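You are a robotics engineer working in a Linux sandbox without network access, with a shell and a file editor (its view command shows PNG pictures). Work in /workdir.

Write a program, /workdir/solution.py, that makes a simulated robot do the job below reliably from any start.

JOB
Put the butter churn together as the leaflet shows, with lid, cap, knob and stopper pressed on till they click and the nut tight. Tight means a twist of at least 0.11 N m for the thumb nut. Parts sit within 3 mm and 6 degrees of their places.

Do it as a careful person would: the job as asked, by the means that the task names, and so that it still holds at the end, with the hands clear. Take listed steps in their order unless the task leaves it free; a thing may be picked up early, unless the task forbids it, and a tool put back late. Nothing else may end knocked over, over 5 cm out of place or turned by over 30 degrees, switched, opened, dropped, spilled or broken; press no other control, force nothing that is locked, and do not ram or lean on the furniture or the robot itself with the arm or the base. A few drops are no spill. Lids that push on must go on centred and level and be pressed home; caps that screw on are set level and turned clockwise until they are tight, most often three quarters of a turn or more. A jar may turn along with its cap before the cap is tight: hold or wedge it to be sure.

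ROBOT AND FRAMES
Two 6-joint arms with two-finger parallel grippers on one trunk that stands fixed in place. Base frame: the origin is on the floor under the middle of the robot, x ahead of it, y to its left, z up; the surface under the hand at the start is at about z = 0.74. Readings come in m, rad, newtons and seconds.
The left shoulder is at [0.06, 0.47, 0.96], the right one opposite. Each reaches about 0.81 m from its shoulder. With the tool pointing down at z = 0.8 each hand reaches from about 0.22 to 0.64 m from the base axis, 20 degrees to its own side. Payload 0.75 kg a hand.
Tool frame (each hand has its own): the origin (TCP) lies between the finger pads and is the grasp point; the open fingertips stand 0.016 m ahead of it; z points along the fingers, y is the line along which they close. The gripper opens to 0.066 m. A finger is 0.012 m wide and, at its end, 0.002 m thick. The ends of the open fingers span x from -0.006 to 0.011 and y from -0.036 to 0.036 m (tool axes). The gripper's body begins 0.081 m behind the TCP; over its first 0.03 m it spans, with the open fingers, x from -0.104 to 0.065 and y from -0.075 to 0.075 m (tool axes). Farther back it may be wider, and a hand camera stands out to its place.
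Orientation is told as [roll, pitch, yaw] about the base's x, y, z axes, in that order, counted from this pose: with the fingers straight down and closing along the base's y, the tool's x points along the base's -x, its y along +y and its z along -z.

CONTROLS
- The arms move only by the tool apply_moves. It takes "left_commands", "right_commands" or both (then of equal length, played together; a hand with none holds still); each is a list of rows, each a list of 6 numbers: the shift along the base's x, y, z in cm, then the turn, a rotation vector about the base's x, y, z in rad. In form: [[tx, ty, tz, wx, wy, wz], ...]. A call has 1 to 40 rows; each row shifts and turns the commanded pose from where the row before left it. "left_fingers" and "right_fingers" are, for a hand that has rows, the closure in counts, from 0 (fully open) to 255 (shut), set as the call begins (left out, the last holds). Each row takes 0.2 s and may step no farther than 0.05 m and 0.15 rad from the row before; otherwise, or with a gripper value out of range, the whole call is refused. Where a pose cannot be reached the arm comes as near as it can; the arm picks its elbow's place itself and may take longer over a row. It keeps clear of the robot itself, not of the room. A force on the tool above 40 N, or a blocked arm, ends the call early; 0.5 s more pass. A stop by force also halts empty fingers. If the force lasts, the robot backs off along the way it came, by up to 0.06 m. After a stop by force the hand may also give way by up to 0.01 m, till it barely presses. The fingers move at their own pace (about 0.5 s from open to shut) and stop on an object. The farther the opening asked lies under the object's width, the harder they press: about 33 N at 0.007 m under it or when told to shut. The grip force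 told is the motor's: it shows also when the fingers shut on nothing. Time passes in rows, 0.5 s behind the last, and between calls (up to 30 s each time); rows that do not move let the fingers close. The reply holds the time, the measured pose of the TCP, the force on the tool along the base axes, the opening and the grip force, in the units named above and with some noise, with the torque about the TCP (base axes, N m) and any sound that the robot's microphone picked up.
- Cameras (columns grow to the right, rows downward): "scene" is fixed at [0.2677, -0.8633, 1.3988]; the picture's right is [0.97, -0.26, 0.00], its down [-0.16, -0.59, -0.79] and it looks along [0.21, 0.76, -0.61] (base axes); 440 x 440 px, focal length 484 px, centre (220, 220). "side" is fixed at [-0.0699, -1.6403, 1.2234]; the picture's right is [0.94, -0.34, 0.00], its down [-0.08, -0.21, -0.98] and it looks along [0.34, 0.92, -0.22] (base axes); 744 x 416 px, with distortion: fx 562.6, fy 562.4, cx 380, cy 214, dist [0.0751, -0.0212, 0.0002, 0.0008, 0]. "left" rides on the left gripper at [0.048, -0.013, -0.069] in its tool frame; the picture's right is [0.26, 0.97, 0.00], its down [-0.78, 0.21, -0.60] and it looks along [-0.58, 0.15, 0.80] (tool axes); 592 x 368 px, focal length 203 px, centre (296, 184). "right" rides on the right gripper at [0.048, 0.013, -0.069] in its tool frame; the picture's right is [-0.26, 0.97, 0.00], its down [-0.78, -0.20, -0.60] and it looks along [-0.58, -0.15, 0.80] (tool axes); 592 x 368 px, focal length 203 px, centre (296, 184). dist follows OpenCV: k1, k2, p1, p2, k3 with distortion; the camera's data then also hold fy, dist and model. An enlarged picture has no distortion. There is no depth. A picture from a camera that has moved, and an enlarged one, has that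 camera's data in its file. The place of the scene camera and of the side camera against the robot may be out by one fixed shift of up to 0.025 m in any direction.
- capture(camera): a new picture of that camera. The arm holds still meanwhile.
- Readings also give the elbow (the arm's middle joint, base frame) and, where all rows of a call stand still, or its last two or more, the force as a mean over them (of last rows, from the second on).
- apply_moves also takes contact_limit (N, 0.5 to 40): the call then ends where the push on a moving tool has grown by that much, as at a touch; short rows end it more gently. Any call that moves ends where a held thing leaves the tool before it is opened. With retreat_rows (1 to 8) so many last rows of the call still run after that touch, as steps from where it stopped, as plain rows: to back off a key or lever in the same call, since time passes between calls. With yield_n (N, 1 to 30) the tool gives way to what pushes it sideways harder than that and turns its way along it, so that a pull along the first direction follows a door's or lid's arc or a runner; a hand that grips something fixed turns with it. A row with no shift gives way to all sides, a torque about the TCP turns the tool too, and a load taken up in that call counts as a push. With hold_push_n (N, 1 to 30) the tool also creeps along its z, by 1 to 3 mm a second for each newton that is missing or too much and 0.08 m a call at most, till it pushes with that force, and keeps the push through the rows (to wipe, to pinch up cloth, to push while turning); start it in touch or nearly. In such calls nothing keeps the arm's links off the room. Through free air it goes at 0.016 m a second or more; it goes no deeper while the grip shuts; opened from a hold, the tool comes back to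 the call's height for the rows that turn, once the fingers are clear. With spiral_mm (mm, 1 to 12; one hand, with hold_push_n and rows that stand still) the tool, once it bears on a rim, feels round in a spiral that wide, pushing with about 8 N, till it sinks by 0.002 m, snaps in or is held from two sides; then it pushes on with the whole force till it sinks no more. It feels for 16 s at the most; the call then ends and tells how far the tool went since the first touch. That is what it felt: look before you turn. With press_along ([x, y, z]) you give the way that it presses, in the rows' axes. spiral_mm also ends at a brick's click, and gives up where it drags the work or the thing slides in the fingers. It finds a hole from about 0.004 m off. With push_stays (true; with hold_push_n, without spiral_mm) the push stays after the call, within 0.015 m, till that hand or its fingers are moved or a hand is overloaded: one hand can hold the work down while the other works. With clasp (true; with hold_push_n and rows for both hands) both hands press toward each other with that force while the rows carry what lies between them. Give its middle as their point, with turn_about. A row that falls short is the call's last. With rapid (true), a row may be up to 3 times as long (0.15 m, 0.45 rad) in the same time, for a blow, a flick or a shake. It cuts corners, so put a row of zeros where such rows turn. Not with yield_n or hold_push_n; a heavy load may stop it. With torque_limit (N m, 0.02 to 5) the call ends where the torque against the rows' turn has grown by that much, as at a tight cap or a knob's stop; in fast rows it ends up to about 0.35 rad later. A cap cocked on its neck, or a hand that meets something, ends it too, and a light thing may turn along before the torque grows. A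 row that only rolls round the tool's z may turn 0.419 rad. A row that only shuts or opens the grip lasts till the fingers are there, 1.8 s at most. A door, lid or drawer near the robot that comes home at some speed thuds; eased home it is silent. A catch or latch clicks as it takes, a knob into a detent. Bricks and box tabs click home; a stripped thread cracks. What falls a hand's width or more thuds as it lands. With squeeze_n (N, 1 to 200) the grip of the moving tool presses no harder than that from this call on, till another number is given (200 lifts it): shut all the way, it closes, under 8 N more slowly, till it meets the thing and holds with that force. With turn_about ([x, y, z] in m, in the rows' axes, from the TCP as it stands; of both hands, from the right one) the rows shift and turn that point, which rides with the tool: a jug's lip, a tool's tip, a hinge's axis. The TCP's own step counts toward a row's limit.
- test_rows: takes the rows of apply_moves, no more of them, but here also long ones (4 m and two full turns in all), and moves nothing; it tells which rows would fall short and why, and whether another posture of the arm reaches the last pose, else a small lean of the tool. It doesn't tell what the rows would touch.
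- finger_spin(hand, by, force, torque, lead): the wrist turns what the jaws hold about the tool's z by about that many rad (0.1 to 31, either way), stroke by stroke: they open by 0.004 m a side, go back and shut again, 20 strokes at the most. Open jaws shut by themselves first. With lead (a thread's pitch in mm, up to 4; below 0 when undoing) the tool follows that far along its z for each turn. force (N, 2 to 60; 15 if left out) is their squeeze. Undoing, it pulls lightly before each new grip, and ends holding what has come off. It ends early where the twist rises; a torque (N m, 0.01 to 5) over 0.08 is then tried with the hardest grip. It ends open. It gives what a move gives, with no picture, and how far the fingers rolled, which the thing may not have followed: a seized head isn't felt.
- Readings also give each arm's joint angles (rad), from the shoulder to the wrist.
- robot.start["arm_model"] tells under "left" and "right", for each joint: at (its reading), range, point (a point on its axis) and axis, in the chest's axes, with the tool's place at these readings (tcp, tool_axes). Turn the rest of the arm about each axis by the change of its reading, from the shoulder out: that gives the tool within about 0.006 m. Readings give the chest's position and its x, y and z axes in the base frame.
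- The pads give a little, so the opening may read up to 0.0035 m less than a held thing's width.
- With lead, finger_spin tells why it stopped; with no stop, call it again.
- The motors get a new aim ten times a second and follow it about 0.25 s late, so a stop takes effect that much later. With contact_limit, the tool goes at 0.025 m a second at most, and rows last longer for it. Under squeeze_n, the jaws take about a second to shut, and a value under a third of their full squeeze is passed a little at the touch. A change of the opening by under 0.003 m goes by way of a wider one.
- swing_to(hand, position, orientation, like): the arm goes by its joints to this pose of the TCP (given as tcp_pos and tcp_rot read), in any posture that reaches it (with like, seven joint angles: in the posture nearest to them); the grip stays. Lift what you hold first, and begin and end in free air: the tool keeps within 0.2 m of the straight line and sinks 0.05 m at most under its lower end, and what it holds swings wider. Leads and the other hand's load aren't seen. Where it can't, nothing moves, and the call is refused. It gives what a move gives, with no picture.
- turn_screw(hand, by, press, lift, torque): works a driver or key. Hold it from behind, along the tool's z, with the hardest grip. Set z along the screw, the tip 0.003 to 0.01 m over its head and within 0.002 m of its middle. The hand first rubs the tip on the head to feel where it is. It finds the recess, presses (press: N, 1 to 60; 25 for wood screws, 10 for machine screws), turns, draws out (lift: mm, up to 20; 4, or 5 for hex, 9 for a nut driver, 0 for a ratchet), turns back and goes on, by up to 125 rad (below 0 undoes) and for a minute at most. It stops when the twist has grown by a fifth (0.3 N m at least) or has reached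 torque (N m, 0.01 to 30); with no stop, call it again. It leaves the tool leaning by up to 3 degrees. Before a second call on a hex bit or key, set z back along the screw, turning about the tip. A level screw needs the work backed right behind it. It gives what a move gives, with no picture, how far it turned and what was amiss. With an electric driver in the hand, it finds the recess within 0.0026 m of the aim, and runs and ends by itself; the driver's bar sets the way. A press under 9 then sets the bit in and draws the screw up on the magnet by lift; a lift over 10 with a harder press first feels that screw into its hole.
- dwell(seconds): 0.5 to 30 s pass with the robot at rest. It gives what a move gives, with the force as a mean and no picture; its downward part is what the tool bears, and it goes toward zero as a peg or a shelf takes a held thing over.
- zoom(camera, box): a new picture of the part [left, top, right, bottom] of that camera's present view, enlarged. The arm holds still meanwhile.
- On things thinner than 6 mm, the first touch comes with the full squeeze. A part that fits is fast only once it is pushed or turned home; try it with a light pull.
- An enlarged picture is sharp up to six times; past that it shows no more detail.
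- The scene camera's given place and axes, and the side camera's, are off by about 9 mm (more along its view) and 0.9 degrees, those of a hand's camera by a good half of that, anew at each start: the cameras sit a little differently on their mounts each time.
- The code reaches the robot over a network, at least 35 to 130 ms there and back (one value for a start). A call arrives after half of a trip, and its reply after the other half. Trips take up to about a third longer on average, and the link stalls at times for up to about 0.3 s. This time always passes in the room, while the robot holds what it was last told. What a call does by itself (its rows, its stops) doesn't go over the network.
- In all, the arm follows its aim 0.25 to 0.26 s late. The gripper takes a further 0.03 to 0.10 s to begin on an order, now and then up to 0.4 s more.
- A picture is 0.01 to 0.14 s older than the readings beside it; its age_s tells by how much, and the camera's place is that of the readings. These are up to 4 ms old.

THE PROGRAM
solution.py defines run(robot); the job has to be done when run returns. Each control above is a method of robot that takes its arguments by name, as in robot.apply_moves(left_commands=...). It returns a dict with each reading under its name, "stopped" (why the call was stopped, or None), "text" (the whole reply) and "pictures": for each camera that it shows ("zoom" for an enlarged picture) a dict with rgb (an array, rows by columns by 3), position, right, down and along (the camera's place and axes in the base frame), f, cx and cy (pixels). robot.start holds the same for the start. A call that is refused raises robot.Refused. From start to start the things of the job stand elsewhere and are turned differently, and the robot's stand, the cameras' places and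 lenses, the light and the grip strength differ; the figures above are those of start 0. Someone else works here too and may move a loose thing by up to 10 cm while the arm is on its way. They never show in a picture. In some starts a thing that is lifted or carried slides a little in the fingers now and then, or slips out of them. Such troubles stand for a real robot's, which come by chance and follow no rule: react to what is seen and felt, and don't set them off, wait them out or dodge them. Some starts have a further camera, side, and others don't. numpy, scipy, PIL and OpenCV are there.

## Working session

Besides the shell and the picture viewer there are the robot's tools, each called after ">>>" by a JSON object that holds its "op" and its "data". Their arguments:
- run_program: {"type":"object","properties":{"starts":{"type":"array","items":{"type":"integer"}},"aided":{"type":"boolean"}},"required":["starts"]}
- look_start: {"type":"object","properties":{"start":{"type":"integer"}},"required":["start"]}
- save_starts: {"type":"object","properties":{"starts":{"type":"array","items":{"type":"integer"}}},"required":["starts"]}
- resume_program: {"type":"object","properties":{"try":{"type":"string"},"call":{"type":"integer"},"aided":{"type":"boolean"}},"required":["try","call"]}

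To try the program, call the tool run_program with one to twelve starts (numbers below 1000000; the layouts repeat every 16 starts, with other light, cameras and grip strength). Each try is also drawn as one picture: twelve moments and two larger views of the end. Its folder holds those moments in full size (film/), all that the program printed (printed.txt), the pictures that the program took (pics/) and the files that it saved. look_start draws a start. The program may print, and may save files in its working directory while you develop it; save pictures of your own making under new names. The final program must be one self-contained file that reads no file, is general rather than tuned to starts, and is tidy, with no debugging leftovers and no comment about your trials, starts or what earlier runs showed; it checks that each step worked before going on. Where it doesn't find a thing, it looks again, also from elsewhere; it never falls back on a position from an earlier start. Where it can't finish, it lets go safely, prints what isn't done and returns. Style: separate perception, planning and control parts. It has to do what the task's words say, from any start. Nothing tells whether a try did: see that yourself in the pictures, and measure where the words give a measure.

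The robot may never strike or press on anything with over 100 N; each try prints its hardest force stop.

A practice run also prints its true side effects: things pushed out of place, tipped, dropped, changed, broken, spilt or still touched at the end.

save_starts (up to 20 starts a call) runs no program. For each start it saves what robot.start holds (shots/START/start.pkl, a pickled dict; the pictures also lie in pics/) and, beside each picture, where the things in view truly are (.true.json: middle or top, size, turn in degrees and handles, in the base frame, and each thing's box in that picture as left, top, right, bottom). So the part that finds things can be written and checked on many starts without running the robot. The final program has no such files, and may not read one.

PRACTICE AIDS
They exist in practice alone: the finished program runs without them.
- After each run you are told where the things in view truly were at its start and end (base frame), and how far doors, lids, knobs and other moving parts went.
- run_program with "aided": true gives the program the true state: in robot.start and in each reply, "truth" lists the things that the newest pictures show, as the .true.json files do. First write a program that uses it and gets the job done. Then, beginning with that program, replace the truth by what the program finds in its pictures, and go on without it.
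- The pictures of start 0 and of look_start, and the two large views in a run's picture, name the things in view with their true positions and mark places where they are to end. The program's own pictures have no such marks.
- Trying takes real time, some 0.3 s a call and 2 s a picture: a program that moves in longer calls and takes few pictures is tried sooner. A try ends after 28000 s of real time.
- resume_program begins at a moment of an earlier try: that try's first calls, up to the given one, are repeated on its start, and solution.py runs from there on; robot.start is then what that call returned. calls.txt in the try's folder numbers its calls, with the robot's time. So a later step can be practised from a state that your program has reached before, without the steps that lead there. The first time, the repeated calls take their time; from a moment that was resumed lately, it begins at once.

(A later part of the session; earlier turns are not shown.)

```bash
cd /workdir; cat src/c3_eye.py src/c2_search.py src/dev.py; cat build.sh tmp/edit1.py
```

```text
def colour_share(shape, frame, view):
    """How well the picture's colours agree with the shape's materials."""
    spots, materials = shape.patches(carry(inverse(frame), view.eye))
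    spots = carry(frame, spots)
    seen = view.shows(spots)
    if not seen.any():
        return 0.5
    pixels = view.project(spots[seen]).astype(np.float32)[None]
    colours = cv2.remap(cv2.blur(view.rgb, (3, 3)), pixels, None, cv2.INTER_LINEAR)
    return float(material_maps(colours)[materials[seen], 0, np.arange(seen.sum())].mean())


def best_fit(shape, guesses, view, radius, freedom, depths=(0,), keep=4):
    """Searches a view round the guesses, nearer and farther too, and fits the likeliest."""
    size = float(np.ptp(shape.creases[:, :3], axis=0).max())
    grain = float(np.clip(size / 50, 0.4 * MM, 1.3 * MM))
    middle = shape.creases[:, :3].mean(axis=0)
    guesses = [shifted(guess, unit(carry(guess, middle) - view.eye) * depth) for guess in guesses for depth in depths]
    if size > 0.11 and radius > 0.007:
        guesses += [shifted(guesses[len(depths) // 2], way * share * radius) for share in (0.4, 0.8) for way in circle(8)]
    best = Fit(guesses[0])
    for _, guess in slide(shape, guesses, view, radius, grain)[:keep]:
        fit = fit_pose(shape, guess, [view], max(3.5 * grain, 2 * MM), freedom)
        fit.colour = colour_share(shape, fit.frame, view)
        if fit.merit > best.merit:
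            best = fit
    if size > 0.07 and freedom[1] > 0.03:
        best = rocked(shape, best, view, freedom)
    best.shown = best.count / max(len(shape.outline(carry(inverse(best.frame), view.eye))[0]), 1)
    return best


def rocked(shape, fit, view, freedom):
    """A tall or wide thing can fit at its foot and miss at its top: tries it leaning each way."""
    for lap in range(3):
        start = fit
        for way in circle(6) @ turn(Z * lap):
            other = fit_pose(shape, start.frame @ pose(rotation=turn(way * 2 * DEG)), [view], 3 * MM, freedom)
            if other.score > fit.score + 0.01 and other.count > 0.8 * fit.count:
                fit = other
        if fit is start:
            break
    fit.colour = colour_share(shape, fit.frame, view)
    return fit


def any_stance(part, fit, guess, measure):
    """Where a part does not fit upright, tries whether it leans on an edge or has fallen over."""
    if fit.merit >= SURE or part in (JAR, LID):
        return fit
    frame = fit.frame if fit.merit > 0.2 else guess
    point = carry(frame, Z * part.mark[0])
    stances = [leaning_poses(part, spun(heading(frame[:3, 0]), point - Z * part.mark[0]), (14, 28))]
    if part.lies:
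        stances.append(fallen_poses(part, np.r_[point[:2], part.mark[0] + part.lowest(frame)]))
    for other in map(measure, stances):
        if other.merit > fit.merit + 0.04:
            fit = other
    return fit


def discounted(part, fit, level=GROUND):
    """Marks down a fit that is mostly hidden, or far off the level on which the part must rest."""
    fit.score *= ramp(fit.shown, 0.2, 0.65) * ramp(abs(part.lowest(fit.frame) - level), 0.045, 0.025)
    return fit


def settled(part, fit, level=GROUND):
    fit.frame = shifted(fit.frame, Z * (level - part.lowest(fit.frame)))
    return fit


def search(part, surveys, known, mistaken, level=GROUND):
    """The best fit of a part in the surveys, away from the known parts and from places that have proved wrong."""
    known = {other: frame for other, frame in known.items() if other is not part}
    radius = 0.012 + 0.1 * part.size

    def measure(view, poses):
        view = copy.copy(view)
        view.screens = view.screens + [(other.shape, frame) for other, frame in known.items()
                                       if norm((frame[:3, 3] - poses[0][:3, 3])[:2]) < other.size + part.size]
        fit = best_fit(part.shape, poses, view, radius, (20 * MM, 0.2, 0.3))
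        return settled(part, discounted(part, fit, level), level)

    def is_free(view, point):
        hidden = (other.shape.hides(carry(inverse(frame), [point - Z * 0.01]), carry(inverse(frame), view.eye))[0]
                  for other, frame in known.items() if other is not JAR)
        return not any(hidden) and all(norm((point - wrong)[:2]) > 0.03 for wrong in mistaken)

    spots = sorted(((strength, survey.view, point) for survey in surveys for strength, point in survey.patches(part)
                    if is_free(survey.view, point)), key=lambda spot: -spot[0])
    tried = []
    for strength, view, point in spots[:12]:
        poses = standing_poses(part, point)
        fit = measure(view, poses)
        if fit.merit >= SURE:
            return fit
        tried.append((strength + fit.merit, view, poses[0], fit))
    best = Fit(pose())
    for _, view, guess, fit in sorted(tried, key=lambda entry: -entry[0])[:5]:
        best = max(best, any_stance(part, fit, guess, partial(measure, view)), key=lambda fit: fit.merit)
        if best.merit >= SURE:
            break
    return best


class HandCamera:
    """The camera on one hand. It measures its own place from the fingers, and the hand's true lean from
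    things known to stand upright, so that it can tell where the fingers truly point."""

    def __init__(self, robot, arm):
        self.robot, self.arm = robot, arm
        self.blank = View(robot.start["pictures"][arm.hand])
        self.given = inverse(arm.tool) @ self.blank.camera
        self.mount = self.given.copy()
        self.lean = np.zeros(3)

    def twist(self, point):
        return turn(turn(Z * self.arm.body.bearing(point)) @ self.lean)

    def true(self, tool):
        return pose(tool[:3, 3], self.twist(tool[:3, 3]) @ tool[:3, :3])

    def as_read(self, hand):
        return pose(hand[:3, 3], self.twist(hand[:3, 3]).T @ hand[:3, :3])

    @property
    def hand(self):
        return self.true(self.arm.tool)

    def view(self, points=None, margin=0.0, screens=()):
        """A new picture, enlarged to the given points and a margin round them."""
        self.blank.camera = self.hand @ self.mount
        picture = take_picture(self.robot, self.arm.hand, self.blank, points, margin)
        self.arm.notice(camera_pose(picture) @ inverse(self.given))
        hand = self.hand
        view = View(picture, hand @ self.mount, [(jaws(self.arm.width), hand), *screens])
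        view.hand = hand
        return view

    def locate(self, shape, guesses, radius, freedom=(10 * MM, 0.08, 0.2), depths=(0,), screens=(), keep=4):
        """Finds a shape within a radius of the guesses, and looks closer where that pays."""
        corners = shape.creases[::5, :3]
        view = self.view(np.vstack([carry(guess, corners) for guess in guesses]), radius, screens)
        fit = best_fit(shape, guesses, view, radius, freedom, depths, keep)
        if fit.merit > 0.15 and radius > 0.25 * np.ptp(corners, axis=0).max():
            view = self.view(carry(fit.frame, corners), 3 * MM, screens)
            fit = best_fit(shape, [fit.frame], view, 3 * MM, freedom, (-2 * MM, 0, 2 * MM), 2)
        fit.hand = view.hand
        SHOW(view, shape, fit)  #dev
        return fit

    def track(self, shape, frame, screens=(), freedom=(3 * MM, 0.004, 0.003)):
        """Follows a shape whose turn is known and whose place is nearly so, even where little of it shows."""
        view = self.view(carry(frame, shape.creases[::5, :3]), 7 * MM, screens)
        fit = max((fit_pose(shape, frame, [view], search * MM, freedom) for search in (1.5, 4)), key=lambda f: f.score)
        if fit.score < 0.65:
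            slid = best_fit(shape, [frame], view, 9 * MM, freedom, (-4 * MM, 0, 4 * MM))
            fit = slid if slid.score > fit.score + 0.03 and slid.count > 0.6 * fit.count else fit
        fit.colour, fit.hand = colour_share(shape, fit.frame, view), view.hand
        SHOW(view, shape, fit)  #dev
        return fit

    def takes_in(self, points, hand):
        """Whether all the points would be in the picture with the hand in a pose."""
        self.blank.camera, self.blank.screens = hand @ self.mount, []
        return self.blank.shows(points, 10).all()

    def foresee(self, shape, frame, hand, screens=(), point=(0, 0, 0)):
        """How uncertain a point of a shape would be if it were measured with the hand in a pose."""
        self.blank.camera, self.blank.screens = hand @ self.mount, [(jaws(self.arm.width), hand), *screens]
        points, _, normals = self.blank.edges(shape, frame)
        _, rates = edge_misses(self.blank, frame, points, normals, 0.0)
        prior = np.diag(1 / np.repeat((20 * MM, 0.03, 0.1), (3, 2, 1)) ** 2)
        return Fit(frame, spread_of_pose=np.linalg.inv(rates.T @ rates + prior)).doubt(point)

    def level(self, fit, gain=1.0):
        """Learns the hand's lean from a thing that stands upright; moves the fit to match."""
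        correction = turn(gain * turn_vector(turn_onto(fit.frame[:3, 2], Z)))
        pivot = fit.hand[:3, 3]
        self.lean = turn(-Z * self.arm.body.bearing(pivot)) @ turn_vector(correction @ self.twist(pivot))
        fit.frame, fit.hand = (turned_about(frame, correction, pivot) for frame in (fit.frame, fit.hand))

    def finger_views(self):
        """The fingers as they stand, wide and enlarged, in the tool's frame."""
        tips = carry(self.hand, [FINGERTIP + Y * side * self.arm.width / 2 for side in (-1, 1)])
        views = [self.view(), self.view(tips, 0.018)]
        for view in views:
            view.camera, view.screens = self.given, []
        return [(jaws(self.arm.width), view) for view in views]

    def calibrate(self, sights):
        shapes, views = map(list, zip(*sights))
        guesses = [pose(unit(FINGERTIP - self.given[:3, 3]) * depth) for depth in np.arange(-14, 15, 4) * MM]
        fit = max((fit_pose(shapes, guess, views, 3 * MM, (6 * MM, 0.01, 0.01), pose())
                   for _, guess in slide(shapes[0], guesses, views[0], 0.016, 0.5 * MM)[:3]), key=lambda f: f.score)
        self.mount = inverse(fit.frame) @ self.given
        log('calib', self.arm.hand, round(fit.score, 2), fit.frame[:3, 3] * 1e3, turn_vector(fit.frame[:3, :3]) / DEG)  #dev
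        return fit.score > 0.55


def take_picture(robot, camera, wide, points=None, margin=0.0):
    """The camera's whole picture, or the part of it that holds the points."""
    if points is not None:
        points = np.asarray(points)
        pixels = wide.project(points)
        border = (margin * (1.0 + 0.5 * np.linalg.norm(pixels - wide.centre, axis=1) / wide.f)
                  * np.array([wide.scale(point) for point in points]))[:, None]
        low, high = (np.clip(corner, 0, wide.size) for corner in
                     ((pixels - border).min(axis=0), (pixels + border).max(axis=0)))
        share = max(np.max((high - low) / wide.size), 1 / 6)
        if share < 0.85:
            half = wide.size * share / 2
            middle = np.clip((low + high) / 2, half, wide.size - half)
            box = [int(round(v)) for v in (*(middle - half), *(middle + half))]
            return robot.zoom(camera=camera, box=box)["pictures"]["zoom"]
    return robot.capture(camera=camera)["pictures"][camera]


# The merit from which a fit counts as the part, and that from which no other stance or place is tried.
FOUND, LIKELY, SURE = 0.27, 0.42, 0.55

# Hue in degrees, its tolerance, and the least and greatest saturation of each coloured material.
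HUES = {"red": (0, 14, 0.36, 1.0), "blue": (213, 22, 0.42, 1.0), "green": (138, 35, 0.22, 1.0),
        "wood": (28, 10, 0.33, 0.78), "brass": (42, 13, 0.62, 1.0), "ivory": (36, 22, 0.10, 0.36)}


def ramp(values, low, high):
    return np.clip((values - low) / (high - low), 0, 1)


def material_maps(rgb):
    """For each material, how well each pixel's colour suits it."""
    hue, saturation, value = cv2.split(cv2.cvtColor(rgb.astype(np.float32) / 255, cv2.COLOR_RGB2HSV))
    maps = {name: ramp(np.abs(wrap(hue - middle, 360)), 1.5 * width, 0.7 * width) * ramp(value, 0.06, 0.14)
            * ramp(saturation, low - 0.06, low + 0.04) * ramp(saturation, high + 0.1, high)
            for name, (middle, width, low, high) in HUES.items()}
    maps["ivory"] = np.maximum(maps["ivory"], 0.75 * ramp(saturation, 0.25, 0.15)) * ramp(value, 0.25, 0.45)
    maps["black"] = ramp(value, 0.36, 0.2) * ramp(saturation * value, 0.12, 0.05)
    maps["steel"] = ramp(saturation, 0.35, 0.2) * ramp(value, 0.12, 0.25)
    return np.array([maps[name] for name in MATERIALS])


def direction_maps(view):
    """For each of eight directions, how clear an edge with that normal lies near each pixel."""
    across, down = (cv2.Sobel(view.blurred(0.7), cv2.CV_32F, *order) / 4 for order in ((1, 0), (0, 1)))
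    xx, yy, xy = (np.mean(a * b, axis=2) for a, b in ((across, across), (down, down), (across, down)))
    power, angle = np.hypot(xx - yy, 2 * xy), np.arctan2(2 * xy, xx - yy) / 2
    clear = power / (power + max(0.05, 2.5 * np.sqrt(np.median(power))) ** 2)
    maps = [(clear * np.cos(angle - k * np.pi / 8) ** 12).astype(np.float32) for k in range(8)]
    return np.array([0.5 * m + 0.5 * cv2.dilate(m, np.ones((3, 3))) for m in maps])


def aimed(view, point, scale, half):
    """The view turned toward a point, at so many pixels per metre there and so many to each side."""
    rotation = turn_onto(view.camera[:3, 2], point - view.eye) @ view.camera[:3, :3]
    f = scale * norm(point - view.eye)
    source, target = (np.array([[a, 0, c[0]], [0, a, c[1]], [0, 0, 1]])
                      for a, c in ((view.f, view.centre), (f, (half, half))))
    warp = source @ view.camera[:3, :3].T @ rotation @ np.linalg.inv(target)
    smooth = cv2.GaussianBlur(view.rgb, (0, 0), max(0.3, 0.4 * view.scale(point) / scale))
    rgb = cv2.warpPerspective(smooth, warp, (2 * half + 1,) * 2, flags=cv2.INTER_LINEAR | cv2.WARP_INVERSE_MAP,
                              borderMode=cv2.BORDER_REPLICATE)
    return View({"rgb": rgb, "f": f, "cx": half + 0.5, "cy": half + 0.5}, pose(view.eye, rotation))


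def slide(shape, guesses, view, radius, grain):
    """Slides each guessed pose across the view; gives (score, pose) at its best place, best first."""
    outlines = []
    for guess in guesses:
        points, _, _ = view.edges(shape, guess)
        outlines.append(carry(guess, points))
    shown = np.vstack(outlines)
    if len(shown) < 8:
        return []
    middle = (shown.min(axis=0) + shown.max(axis=0)) / 2
    scale = min(1 / grain, view.scale(middle))
    travel = int(radius * scale) + 1
    size = int(np.linalg.norm(shown - middle, axis=1).max() * scale * 1.3) + 2
    local = aimed(view, middle, scale, travel + size)
    local.screens = view.screens
    maps = np.concatenate([direction_maps(local), material_maps(local.rgb)])
    windows = np.lib.stride_tricks.sliding_window_view(maps, (2 * travel + 1,) * 2, axis=(1, 2))
    offsets = np.hypot(*np.mgrid[-travel:travel + 1, -travel:travel + 1]) / travel
    results = []
    for guess in guesses:
        _, pixels, normals = local.edges(shape, guess)
        spots, materials = shape.patches(carry(inverse(guess), view.eye))
        seen = local.shows(carry(guess, spots))
        directions = np.round(np.arctan2(normals[:, 1], normals[:, 0]) * 8 / np.pi).astype(int) % 8
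        scores = -0.05 * offsets ** 2
        for weight, layers, places in ((0.7, directions, pixels),
                                       (0.3, 8 + materials[seen], local.project(carry(guess, spots[seen])))):
            some = np.random.default_rng(0).permutation(len(layers))[:300]
            if len(some):
                columns, rows = np.clip(np.round(places[some]).astype(int) - travel, 0, 2 * size).T
                scores = scores + weight * windows[layers[some], rows, columns].mean(axis=0)
        row, column = np.unravel_index(np.argmax(scores), scores.shape)
        ray = local.ray(local.centre + (column - travel, row - travel))
        results.append((scores[row, column], turned_about(guess, turn_onto(middle - view.eye, ray), view.eye)))
    return sorted(results, key=lambda result: -result[0])


class Survey:
    """A view spread out on a level, in which the patches that may be parts are picked out."""

    STEP = 2 * MM

    def __init__(self, view, middle, radius):
        offsets = np.arange(-radius, radius, self.STEP)
        self.view = view
        self.points = np.dstack([*np.meshgrid(middle[0] + offsets, middle[1] + offsets),
                                 np.full((len(offsets),) * 2, middle[2])])
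        self.free = view.shows(self.points.reshape(-1, 3)).reshape(self.points.shape[:2])
        smooth = cv2.GaussianBlur(view.rgb, (0, 0), max(0.4, 0.3 * view.scale(middle) * self.STEP))
        rgb = cv2.remap(smooth, view.project(self.points).astype(np.float32), None, cv2.INTER_LINEAR,
                        borderMode=cv2.BORDER_REPLICATE)
        self.materials = dict(zip(MATERIALS, material_maps(rgb)))
        self.tones, ground = (np.log(image + np.float32(20)) for image in (rgb, cv2.medianBlur(rgb, 35)))
        self.contrast = ramp(np.abs(self.tones - ground).max(axis=2), 0.04, 0.2)
        self.inside = ndimage.binary_erosion(self.free, iterations=2)

    def blobs(self, material, radius):
        """How much more of a material there is at each place than round it."""
        suits = self.materials[material]
        if material in ("ivory", "steel"):
            suits = 0.3 * (1 - self.materials["green"]) + 0.7 * np.maximum(suits, 0.6 * self.materials["steel"])
            suits = suits * self.contrast
        inner, outer = (cv2.GaussianBlur((suits * self.inside).astype(np.float32), (0, 0), share * radius / self.STEP,
                                         borderType=cv2.BORDER_CONSTANT) for share in (0.6, 1.3))
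        return inner - outer

    def rings(self, radii):
        """How well edges follow circles of these radii round each place."""
        across, down = (cv2.Sobel(self.tones.mean(axis=2), cv2.CV_32F, *order) / 4 for order in ((1, 0), (0, 1)))
        edges = (across + 1j * down) ** 2
        edges *= self.inside / (np.abs(edges) + 0.05 ** 2)
        reach = int(max(radii) / self.STEP) + 4
        offsets = np.add.outer(1j * np.arange(-reach, reach + 1), np.arange(-reach, reach + 1))
        kernel = sum(np.exp(-0.5 * (np.abs(offsets) - radius / self.STEP) ** 2) for radius in radii)
        return signal.fftconvolve(edges, kernel / kernel.sum() * np.exp(-2j * np.angle(offsets)), "same").real

    def patches(self, part):
        """The places where the part's mark may be, as (strength, point). The glass shows by the rings of its foot."""
        strength = self.rings(JAR_RINGS * MM) if part is JAR else self.blobs(part.material, part.mark[1])
        peaks = (strength > 0.07) & (strength == ndimage.maximum_filter(strength, int(3 * part.mark[1] / self.STEP)))
        level = self.points[0, 0, 2] + part.mark[0] - 0.01
        return [(float(value), self.view.on_level(self.view.project(point), level))
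                for value, point in zip(strength[peaks], self.points[peaks])]

    def share(self, material, points):
        """How much of the ground at the points is of a material."""
        cells = np.round((np.asarray(points)[:, :2] - self.points[0, 0, :2]) / self.STEP).astype(int)
        columns, rows = np.clip(cells, 0, len(self.free) - 1).T
        free = self.free[rows, columns]
        return float(self.materials[material][rows, columns][free].mean()) if free.any() else 0.0


def standing_poses(part, point):
    """The part upright, turned every way, with its mark at a point."""
    return [spun(angle, point - Z * part.mark[0]) for angle in np.arange(0, part.period or DEG, 10 * DEG)]


def spun_poses(part, frame, most=7.5 * DEG):
    """The part turned either way, by so much at most."""
    most, step = min(most, part.period / 2), (2.5 if most < 10 * DEG else 5) * DEG
    return [frame @ spun(k * step) for k in sorted(range(-round(most / step), round(most / step) + 1), key=abs)]


def leaning_poses(part, frame, angles, count=6):
    """The part tipped about its mark by these angles (degrees) in all directions."""
    pivot = carry(frame, Z * part.mark[0])
    return [turned_about(frame, turn(way * angle * DEG), pivot) for angle in angles for way in circle(count)]


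def fallen_poses(part, point):
    """The part on its side, with its mark over a point that was found for it standing."""
    spins = np.arange(0, part.period or DEG, 45 * DEG)
    poses = [frame for spin in spins
             for frame in leaning_poses(part, spun(spin, point - Z * part.mark[0]), [part.lies], 24)]
    return [shifted(frame, Z * (point[2] - part.mark[0] - part.lowest(frame))) for frame in poses]


import pickle, time, os, io
np.set_printoptions(suppress=True, linewidth=200, precision=2)
LOG=open('log.txt','w') if os.path.exists('.link') else None
DEV={'n':0,'robot':None,'truth':{},'t':0,'calls':0}
def log(*a): print(f"[{DEV['calls']} {DEV['t']:.0f}s]",*a,file=LOG,flush=True)
class Spy:
    def __init__(s,r): s.r=r; s.start=r.start; s.Refused=r.Refused; DEV['robot']=s; s.note(r.start)
    def note(s,x):
        for t in x.get('truth',[]):
            if 'yaw' in t and 'board' not in t['name']: DEV['truth'][t['name'].split()[-1]]=t
        DEV['t']=x.get('time',DEV['t'])
        return x
    def __getattr__(s,k):
        f=getattr(s.r,k)
        def g(**kw):
            x=s.note(f(**kw)); DEV['calls']+=1
            if x.get('stopped') or x.get('heard'): log('  >',k,x.get('stopped'),'HEARD',x.get('heard'))
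            return x
        return g
def TR(*names):
    for n in names:
        t=DEV['truth'].get(n)
        if t: log('   truth',n,t['centre'],t.get('yaw'),'tilt',t.get('tilt'),t.get('foot_top_z'))
def TD(part,frame):
    t=DEV['truth'].get(part.name)
    if not t: return ''
    c=carry(frame,part.middle+(X*.0153 if part is WHEEL else 0))
    return f"err{((c-t['centre'])*1e3).round().astype(int)} T{t.get('tilt')}"
def SHOW(view,shape,fit):
    DEV['n']+=1
    if not LOG: return
    im=(255*(view.rgb/255.)**.8).astype(np.uint8)
    _,px,n=view.edges(shape,fit.frame)
    for p,m in zip(px,n):
        t=np.array([m[1],-m[0]])*1.2
        cv2.line(im,tuple(((p-t)*16).round().astype(int)),tuple(((p+t)*16).round().astype(int)),(255,0,255),1,cv2.LINE_AA,4)
    cv2.putText(im,f"{DEV['n']} c{DEV['calls']} s{fit.score:.2f} c{fit.colour:.2f} n{fit.count}",(4,im.shape[0]-6),0,.6,(255,255,0),2)
    cv2.imwrite(f"v{DEV['n']:03d}.jpg",im[...,::-1],[1,80])
    if DEV.get('keep'): pickle.dump((view.rgb,view.f,view.centre,view.camera,view.screens and [(s.__dict__,f) for s,f in view.screens],shape.__dict__,fit.frame,fit.score),open(f"v{DEV['n']:03d}.pkl",'wb'))
def SURVEY(view,patch,hand):
    if not LOG or not view: return
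    cv2.imwrite(f"s{DEV['calls']:03d}.jpg",view.rgb[...,::-1],[1,85])
    pickle.dump(dict(rgb=view.rgb,f=view.f,centre=view.centre,camera=view.camera,hand=view.hand,width=hand.arm.width,patch=patch,truth=DEV['truth']),open(f"s{DEV['calls']:03d}.pkl",'wb'))
def fmt(T): return f"{(T[:3,3]*1e3).round(1)} tilt {angle_between(T[:3,2],Z)/DEG:.1f} yaw {heading(T[:3,0])/DEG:.1f}"
BYNAME={p.name:p for p in PARTS}
class Pick(pickle.Pickler):
    def persistent_id(s,o): return o.name if isinstance(o,Part) else None
class Unpick(pickle.Unpickler):
    def persistent_load(s,n): return BYNAME[n]
def checkpoint(name,job):
    st={'room':job.room.__dict__,'dev':{k:DEV[k] for k in('truth','calls','n')},'start':dict(DEV['robot'].start),'clicks':job.link.clicks,
        'job':{k:v for k,v in job.__dict__.items() if k not in('link','room','hands','scout','worker') and not callable(v)},'worker':job.hands.index(job.worker),
        'H':[dict(arm={a:b for a,b in h.arm.__dict__.items() if a not in('robot','body')},mount=h.camera.mount,lean=h.camera.lean,part=h.part,held=h.held,grip=None) for h in job.hands]}
    Pick(open(f'ck_{name}.pkl','wb')).dump(st); log('CHECKPOINT',name,'call',DEV['calls'],f'cpu {time.process_time():.0f}')
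def DEVJOB(job,robot):
    if RESUME:
        st=Unpick(open(RESUME,'rb')).load(); robot.start=st['start']; DEV.update(st['dev']); job=Job(robot)
        job.room.__dict__.update(st['room']); job.__dict__.update(st['job']); job.link.clicks=st['clicks']; job.worker=job.hands[st['worker']]
        for h,d in zip(job.hands,st['H']):
            h.arm.__dict__.update(d['arm']); h.camera.mount=d['mount']; h.camera.lean=d['lean']; h.part=d['part']; h.held=d['held']
        job.prepare=lambda:None
    if UNTIL=='survey': job.work=lambda:job.attempt(job.prepare); job.withdraw=lambda:None
    if UNTIL=='views':
        job.scout.find=lambda parts:[job.scout.survey(p,0.0) for p in Scout.PATCHES+Scout.FRONT]; job.work=lambda:job.attempt(job.prepare); job.withdraw=lambda:None
    return job
def FINAL(job): log('END',[p.name for p in job.done],f'cpu {time.process_time():.0f}')
#!/bin/bash
# usage: build.sh [resume.pkl|-] [until]
R=None; [ -n "$1" ] && [ "$1" != "-" ] && R="'/workdir/$1'"
cat src/a_geometry.py src/b_shapes.py src/b2_parts.py src/c_fit.py src/c2_search.py src/c3_eye.py src/d_plan.py src/e_control.py src/f_hand.py src/g_job.py src/dev.py > solution.py
echo "RESUME=$R; UNTIL='$2'" >> solution.py
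python3 -c "import solution"
def sub(path, *pairs):
    s = open('/workdir/src/' + path).read()
    for a, b in pairs:
        assert s.count(a) == 1, (path, s.count(a), a)
        s = s.replace(a, b)
    open('/workdir/src/' + path, 'w').write(s)
```

```bash
cd /workdir; cat src/b_shapes.py src/c_fit.py; cat tmp/off.py tmp/o4.py
```

```text
# =============================================================================
# Models of the things
# =============================================================================

MATERIALS = ["red", "blue", "green", "wood", "brass", "black", "ivory", "steel"]


class Shape:
    """Creases, round walls and solid cores of a rigid thing. Built in mm, kept in metres.

    A crease sample is a row of: point, tangent, the normals of its two faces,
    whether it is convex, and how far it lies inside its own core.
    A spot is a row of: point, normal and the number of its material.
    """

    def __init__(self):
        self.creases = np.zeros((0, 14))
        self.spots = np.zeros((0, 7))
        self.walls, self.cylinders, self.blocks = [], [], []

    def crease(self, points, tangents, first, second, convex=True, inset=0.0):
        columns = np.broadcast_arrays(np.asarray(points, float) * MM, tangents, first, second)
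        flags = np.tile([convex, inset * MM], (len(columns[0]), 1))
        self.creases = np.vstack([self.creases, np.hstack([*columns, flags])])

    def spot(self, points, normals, material):
        points, normals = np.broadcast_arrays(np.asarray(points, float) * MM, normals)
        number = np.full((len(points), 1), MATERIALS.index(material))
        self.spots = np.vstack([self.spots, np.hstack([points, normals, number])])

    def lathe(self, profile, material=None, at=(0, 0), faint=(), solid=True):
        """A turned form. The (radius, height) profile runs out, up and in again round the material."""
        profile, centre = np.array(profile, float), np.r_[at, 0.0]
        steps = np.diff(profile, axis=0)
        normals = unit(steps[:, ::-1] * [1, -1])
        for k, (radius, height) in enumerate(profile):
            a, b = max(k - 1, 0), min(k, len(steps) - 1)
            if radius == 0 or k in faint:
                continue
            ring = circle(round(8 * np.sqrt(round(radius))) * 2)
            convex = steps[a, 0] * steps[b, 1] - steps[a, 1] * steps[b, 0] >= 0
            sunk = normals[a, 0] < -0.1 and normals[b, 1] < 0.99
            self.crease(centre + ring * radius + Z * height, np.cross(Z, ring),
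                        ring * normals[a, 0] + Z * normals[a, 1], ring * normals[b, 0] + Z * normals[b, 1],
                        convex, 4.0 * sunk)
        for (r0, z0), (r1, z1), normal in zip(profile, profile[1:], normals):
            if z1 > z0:
                self.walls.append(np.array([*at, r0, z0, r1, z1]) * MM)
                if solid:
                    self.cylinders.append(np.array([*at, min(r0, r1) - 0.25, z0, z1]) * MM)
            length = np.hypot(r1 - r0, z1 - z0)
            if material and length > 2.5 and z1 >= z0:
                for share in (0.5,) if length < 9 else (0.25, 0.75):
                    ring = circle(10)
                    self.spot(centre + ring * (r0 + share * (r1 - r0)) + Z * (z0 + share * (z1 - z0)),
                              ring * normal[0] + Z * normal[1], material)
        return self

    def prism(self, outline, low, high, material=None, hidden=(), step=2.0, hole=False):
        """A convex outline (anticlockwise) drawn up from low to high; hidden sides join other material."""
        corners = np.c_[np.array(outline, float), np.zeros(len(outline))]
        sides = np.roll(corners, -1, axis=0) - corners
        normals = np.cross(unit(sides), Z)
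        for k, (corner, side, normal) in enumerate(zip(corners, sides, normals)):
            if k in hidden:
                continue
            along = corner + spread(norm(side), step)[:, None] * side
            self.crease(along + Z * high, unit(side), -normal if hole else normal, Z)
            if hole:
                continue
            self.crease(along + Z * low, unit(side), normal, -Z)
            if (k - 1) % len(corners) not in hidden and normal @ normals[k - 1] < 0.8:
                heights = low + spread(high - low, 1.5 * step) * (high - low)
                self.crease(corner + heights[:, None] * Z, Z, normal, normals[k - 1])
            if material and norm(side) > 8:
                grid = [corner + u * side + Z * (low + v * (high - low)) for u in (0.2, 0.5, 0.8) for v in (0.3, 0.7)]
                self.spot(grid, normal, material)
        if not hole:
            if material:
                self.spot((corners + corners.mean(axis=0)) / 2 + Z * high, Z, material)
            offsets = np.r_[np.sum(normals * corners, axis=1), high, -low] - 0.12
            self.blocks.append(np.c_[np.vstack([normals, Z, -Z]), offsets * MM])
        return self

    def taper(self, near, far, material=None, step=1.5):
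        """A block between two rings of corners; of the far ring's own edges none is drawn."""
        near, far = np.array(near, float), np.array(far, float)
        middle = np.mean([near, far], axis=(0, 1))

        def outward(a, b, c):
            normal = unit(np.cross(b - a, c - a))
            return normal * np.sign(normal @ (a - middle))

        following = np.roll(near, -1, axis=0)
        faces = [outward(*corners) for corners in zip(near, following, far)]
        end = outward(*near[:3])
        for k, face in enumerate(faces):
            for goal, neighbour in ((following[k], end), (far[k], faces[k - 1])):
                edge = goal - near[k]
                self.crease(near[k] + spread(norm(edge), step)[:, None] * edge, unit(edge), face, neighbour)
        if material:
            self.spot((near + following + far + np.roll(far, -1, axis=0)) / 4, np.array(faces), material)
        return self.solid(np.vstack([near, far]))

    def solid(self, corners):
        planes = np.unique(ConvexHull(corners).equations.round(5), axis=0)
        self.blocks.append(np.c_[planes[:, :3], (-planes[:, 3] - 0.12) * MM])
        return self

    def teeth(self, count, phase, flank, low, high):
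        """Gear teeth; the flank is a list of (radius, half width) from root to tip."""
        outline = np.array([(r, -w) for r, w in flank] + [(r, w) for r, w in flank[::-1]])
        for k in range(count):
            rotation = turn(Z * (phase + 2 * np.pi * k / count))[:2, :2]
            self.prism(outline @ rotation.T, low, high, hidden=(len(outline) - 1,), step=3.0)
        return self

    def joined(self, others):
        """A copy of the shape with round ones added, each given with its place."""
        whole = copy.deepcopy(self)
        for shape, (x, y, z) in others:
            whole.creases = np.vstack([whole.creases, shape.creases + np.r_[x, y, z, np.zeros(11)]])
            whole.spots = np.vstack([whole.spots, shape.spots + np.r_[x, y, z, np.zeros(4)]])
            whole.walls += [wall + (x, y, 0, z, 0, z) for wall in shape.walls]
            whole.cylinders += [core + (x, y, 0, z, z) for core in shape.cylinders]
        return whole

    def hides(self, points, eye):
        """Which of the points the shape covers from the eye, both in its own frame."""
        rays = eye - points
        covered = np.zeros(len(points), bool)
        with np.errstate(divide="ignore", invalid="ignore"):
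            for x, y, radius, low, high in self.cylinders:
                flat = points[:, :2] - (x, y)
                a, b = np.sum(rays[:, :2] ** 2, axis=1), np.sum(flat * rays[:, :2], axis=1)
                root = np.sqrt(b * b - a * (np.sum(flat ** 2, axis=1) - radius ** 2))
                ends = (np.array([[low + 0.1 * MM], [high - 0.1 * MM]]) - points[:, 2]) / rays[:, 2]
                enter = np.maximum(np.maximum((-b - root) / a, ends.min(axis=0)), 0)
                covered |= enter < np.minimum(np.minimum((root - b) / a, ends.max(axis=0)), 1)
            for planes in self.blocks:
                rate = planes[:, :3] @ rays.T
                share = (planes[:, 3:] - planes[:, :3] @ points.T) / rate
                covered |= (np.where(rate < 0, share, 0).max(axis=0) < np.where(rate >= 0, share, 1).min(axis=0))
        return covered

    def outline(self, eye):
        """Points and tangents of all edges that show from the eye."""
        rows = self.creases
        rays = unit(eye - rows[:, :3])
        first, second = (np.sum(rays * rows[:, k:k + 3], axis=1) > 0.03 for k in (6, 9))
        keep = np.where(rows[:, 12] > 0, first | second, first & second)
        points, tangents, insets = [rows[keep, :3]], [rows[keep, 3:6]], [rays[keep] * rows[keep, 13:]]
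        for x, y, r0, z0, r1, z1 in self.walls:
            flat = eye[:2] - (x, y)
            cosine = (r0 + (r1 - r0) / (z1 - z0) * (eye[2] - z0)) / max(norm(flat), 1e-6)
            if abs(cosine) > 0.97:
                continue
            for side in (-1, 1):
                out = turn(Z * (heading(flat) + side * np.arccos(cosine)))[:, 0]
                low, high = out * r0 + (x, y, z0), out * r1 + (x, y, z1)
                shares = spread(z1 - z0, max(1.3 * MM, (z1 - z0) / 25))
                points.append(low + shares[:, None] * (high - low))
                tangents.append(np.tile(unit(high - low), (len(shares), 1)))
                insets.append(np.zeros((len(shares), 3)))
        points, tangents, insets = map(np.vstack, (points, tangents, insets))
        seen = ~self.hides(points + insets, eye)
        return points[seen], tangents[seen]

    def patches(self, eye):
        """Points and materials of the spots that show from the eye."""
        rows = self.spots[np.sum(unit(eye - self.spots[:, :3]) * self.spots[:, 3:6], axis=1) > 0.25]
        rows = rows[~self.hides(rows[:, :3], eye)]
        return rows[:, :3], rows[:, 6].astype(int)


def circle(count):
    angles = np.arange(count) * 2 * np.pi / count
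    return np.c_[np.cos(angles), np.sin(angles), np.zeros(count)]


def spread(length, step):
    count = max(1, round(length / step))
    return (np.arange(count) + 0.5) / count


def box(x0, x1, half):
    return np.array([(x0, -half), (x1, -half), (x1, half), (x0, half)])


# =============================================================================
# Perception
# =============================================================================

class View:
    """A picture with the pose of its camera and the things that stand in its way."""

    def __init__(self, picture, camera=None, screens=()):
        self.rgb = picture["rgb"]
        self.f, self.centre = picture["f"], np.array([picture["cx"], picture["cy"]]) - 0.5
        self.camera = camera_pose(picture) if camera is None else camera
        self.screens = list(screens)
        self.size = np.array(self.rgb.shape[1::-1])
        self.tones = np.log(self.rgb.astype(np.float32) + 20)
        self.blurs = {}

    @property
    def eye(self):
        return self.camera[:3, 3]

    def blurred(self, sigma):
        if sigma not in self.blurs:
            self.blurs[sigma] = cv2.GaussianBlur(self.tones, (0, 0), sigma)
        return self.blurs[sigma]

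    def project(self, points):
        local = (np.asarray(points) - self.eye) @ self.camera[:3, :3]
        return self.centre + self.f * local[..., :2] / np.maximum(local[..., 2:], 1e-3)

    def ray(self, pixels):
        flat = (np.asarray(pixels, float) - self.centre) / self.f
        return unit(np.concatenate([flat, np.ones_like(flat[..., :1])], axis=-1) @ self.camera[:3, :3].T)

    def on_level(self, pixels, height):
        rays = self.ray(pixels)
        return self.eye + rays * (height - self.eye[2]) / np.minimum(rays[..., 2:], -1e-3)

    def scale(self, point):
        """Pixels per metre at a point."""
        return self.f / np.maximum((point - self.eye) @ self.camera[:3, 2], 0.02)

    def shows(self, points, margin=3):
        pixels = self.project(points)
        free = np.all((pixels > margin) & (pixels < self.size - 1 - margin), axis=1)
        for shape, frame in self.screens:
            back = inverse(frame)
            free &= ~shape.hides(carry(back, points), carry(back, self.eye))
        return free

    def edges(self, shape, frame):
        """A shape's edge points in its own frame, their pixels and their normals in the picture."""
        points, tangents = shape.outline(carry(inverse(frame), self.eye))
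        placed = carry(frame, points)
        pixels = self.project(placed)
        along = self.project(placed + tangents @ frame[:3, :3].T * 1e-4) - pixels
        keep = self.shows(placed) & (np.hypot(*along.T) > 0.15e-4 * self.scale(frame[:3, 3]))
        return points[keep], pixels[keep], unit(along[keep])[:, ::-1] * [1, -1]

    def steps(self, pixels, normals, pace, reach=9, most=4):
        """Offsets and strengths of the strongest colour steps across each edge point."""
        image = self.blurred(round(max(0.6, 0.55 * pace), 1))
        offsets = np.arange(-reach - 2, reach + 3) * pace
        across = pixels[:, None] + offsets[None, :, None] * normals[:, None]
        aside = (normals[:, ::-1] * [1, -1])[:, None] * max(pace, 1.2)
        lines = [cv2.remap(image, (across + k * aside).astype(np.float32), None, cv2.INTER_LINEAR,
                           borderMode=cv2.BORDER_REPLICATE) for k in (-1, 0, 1)]
        mean = sum(lines) / 3
        slope = np.sqrt(np.mean((mean[:, 2:] - mean[:, :-2]) ** 2, axis=2))
        sideways = np.sqrt(np.mean((lines[2] - lines[0])[:, 2:-2] ** 2, axis=2)) * pace / max(pace, 1.2)
        left, middle, right = slope[:, :-2], slope[:, 1:-1], slope[:, 2:]
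        peak = (middle > left) & (middle >= right) & (middle > 1.3 * sideways)
        faint = max(0.02, 2.5 * np.median(slope.min(axis=1) + np.quantile(slope, 0.3, axis=1)))
        strength = np.where(peak, middle ** 2 / (middle ** 2 + (1.5 * faint) ** 2), 0)
        place = offsets[2:-2] + pace * 0.5 * (left - right) / np.minimum(left - 2 * middle + right, -1e-6) * peak
        best = np.argsort(-middle * peak, axis=1)[:, :most]
        return np.take_along_axis(place, best, 1), np.take_along_axis(strength, best, 1)


def camera_pose(picture):
    axes = Rotation.from_matrix(np.array([picture["right"], picture["down"], picture["along"]]).T)
    return pose(picture["position"], axes.as_matrix())


class Fit:
    """A fitted pose, the share of the edges that were found, and the pose's uncertainty."""

    def __init__(self, frame, score=0.0, count=0, spread_of_pose=None):
        self.frame, self.score, self.count, self.covariance = frame, score, count, spread_of_pose
        self.colour, self.shown, self.hand = 0.5, 1.0, None

    @property
    def merit(self):
        return self.score * (0.5 + 0.5 * self.colour) * min(1.0, self.count / 40)

    def doubt(self, point=(0, 0, 0)):
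        """Standard deviation of a point of the thing, in its worst direction."""
        if self.covariance is None:
            return np.inf
        rates = np.hstack([np.eye(3), np.cross(np.eye(3), np.asarray(point, float)).T])
        return float(np.sqrt(np.linalg.eigvalsh(rates @ self.covariance @ rates.T)[-1]))


def fit_pose(shape, guess, views, search=2 * MM, freedom=(20 * MM, 0.3, 0.3), anchor=None):
    """Moves a shape from a guess until its edges lie on the pictures' edges.

    freedom says how far the place, the lean and the spin may differ from the anchor's.
    A thing that changes between the views has a list of shapes.
    """
    shapes = shape if isinstance(shape, list) else [shape] * len(views)
    frame, anchor = guess.copy(), guess if anchor is None else anchor
    stiffness = np.diag(1 / np.repeat(freedom, (3, 2, 1)) ** 2)
    finest = min(1 / view.scale(frame[:3, 3]) for view in views)
    widths = [search]
    while widths[-1] > 3.5 * finest:
        widths.append(widths[-1] * 0.55)
    for width in widths + [widths[-1]]:
        matches = []
        for view, shown in zip(views, shapes):
            points, pixels, normals = view.edges(shown, frame)
            scales = view.scale(carry(frame, points))
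            near = scales > 1.45 * scales.min(initial=np.inf)
            for group in (near, ~near):
                if group.sum() >= 8:
                    scale = scales[group].mean()
                    offsets, strengths = view.steps(pixels[group], normals[group], max(0.8, width * scale / 7))
                    found = np.sum(pixels[group] * normals[group], axis=1)[:, None] + offsets
                    matches.append((view, points[group], normals[group], found, strengths,
                                    max(0.7, width * scale / 4), scale))
        if not matches:
            return Fit(guess)
        linear = [(*edge_misses(view, frame, points, normals, found), strengths, sigma)
                  for view, points, normals, found, strengths, sigma, _ in matches]
        homeward = np.r_[frame[:3, :3].T @ (anchor[:3, 3] - frame[:3, 3]),
                         turn_vector(frame[:3, :3].T @ anchor[:3, :3])]
        step = np.zeros(6)
        for ease in (1.6, 1.2, 1.0, 0.8):
            normal, pull = stiffness.copy(), stiffness @ homeward
            for misses, rates, strengths, sigma in linear:
                likely = strengths * np.exp(-0.5 * ((misses - (rates @ step)[:, None]) / (sigma * ease)) ** 2)
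                weights = likely / (likely.sum(axis=1, keepdims=True) + 0.15) / (sigma * ease) ** 2
                normal += rates.T @ (rates * weights.sum(axis=1)[:, None])
                pull += rates.T @ np.sum(weights * misses, axis=1)
            step = np.linalg.solve(normal, pull)
        frame = frame @ pose(step[:3], turn(step[3:]))
    hits = []
    for view, points, normals, found, strengths, _, scale in matches:
        misses, _ = edge_misses(view, frame, points, normals, found)
        hits.append(np.max(strengths * np.exp(-0.5 * (misses / max(0.9, 0.18 * MM * scale)) ** 2), axis=1))
    hits = np.concatenate(hits)
    return Fit(frame, float(hits.mean()), len(hits), np.linalg.inv(normal))


def edge_misses(view, frame, points, normals, found):
    """Pixels from each edge point to its candidates, and how they change with the pose."""
    seen = inverse(view.camera) @ frame
    local = carry(seen, points)
    flat = local[:, :2] / local[:, 2:]
    misses = found - np.sum((view.centre + view.f * flat) * normals, axis=1)[:, None]
    gradient = view.f / local[:, 2:] * np.c_[normals, -np.sum(normals * flat, axis=1)] @ seen[:3, :3]
    return misses, np.hstack([gradient, np.cross(points, gradient)])


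import sys,glob,pickle,time,types
sys.path.insert(0,'/workdir')
from solution import *
import solution as S
def loadjob(path):
    S.RESUME=path; S.UNTIL=''
    st=Unpick(open(path,'rb')).load()
    r=types.SimpleNamespace(start=st['start'],Refused=KeyError)
    return DEVJOB(Job(r),r)
if __name__=='__main__':
  for ck,part in (('runs/036_start9/ck_lid.pkl',GEAR),('runs/036_start5/ck_nut.pkl',KNOB)):
    job=loadjob(ck); fr=job.room.places[part]; print(fmt(fr),job.room.back)
    for h in job.hands:
        G=h.grips(part,fr); print(h.name,len(G),h.best_grip(part)[0])
        for c,g in G[:8]:
            way=[fr@g,fr@g@pose(-Z*.025),fr@standoff(part,g,.028)]
            op=h.opening_for(part)
            print('  ',round(c,2),round(angle_between((fr@g)[:3,2],-Z)/DEG),h.joints(fr@g),[round(job.room.clearance(carry(w,finger_points(op)),[part])*1e3) for w in way],[round(job.room.clearance(carry(w,HAND_BODY))*1e3) for w in way],round(carry(way[0],HAND_BODY)[:,2].min(),3),h.can_reach(way[-1]))
import sys
sys.path.insert(0,'/workdir/tmp')
from off import *
job=loadjob('runs/036_start2/ck_survey.pkl')
for run in sys.argv[1:]:
    T=pickle.load(open(sorted(glob.glob(run+'/s*.pkl'))[-1],'rb'))['truth']; room=job.room; room.places.clear(); room.back=.6
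    for p in PARTS:
        t=T[p.name]; R=turn(Z*t['yaw']*DEG)@turn(Y*t['tilt']*DEG); room.update(p,pose(np.array(t['centre'])-R@(p.middle+(X*.0153 if p is WHEEL else 0)),R))
    line=run[-7:]; t0=time.time()
    for p in PARTS:
        (c,g),h=min(((h.best_grip(p),h) for h in job.hands),key=lambda x:x[0][0])
        if g is None: line+=f' | {p.name} NONE'
        elif c>1.2:
            H=room.places[p]@g.pose
            line+=f' | {p.name} {c:.1f} L{angle_between(g.pose[:3,2],-Z)/DEG:.0f} s{h.body.slack(H)*1e3:.0f} b{(carry(H,HAND_BODY)[:,2].min()-p.lowest(room.places[p]))*1e3:.0f}'+('' if g.firm else ' LOOSE')
        room.places.pop(p)
    print(line,f'{time.time()-t0:.0f}s',flush=True)
```

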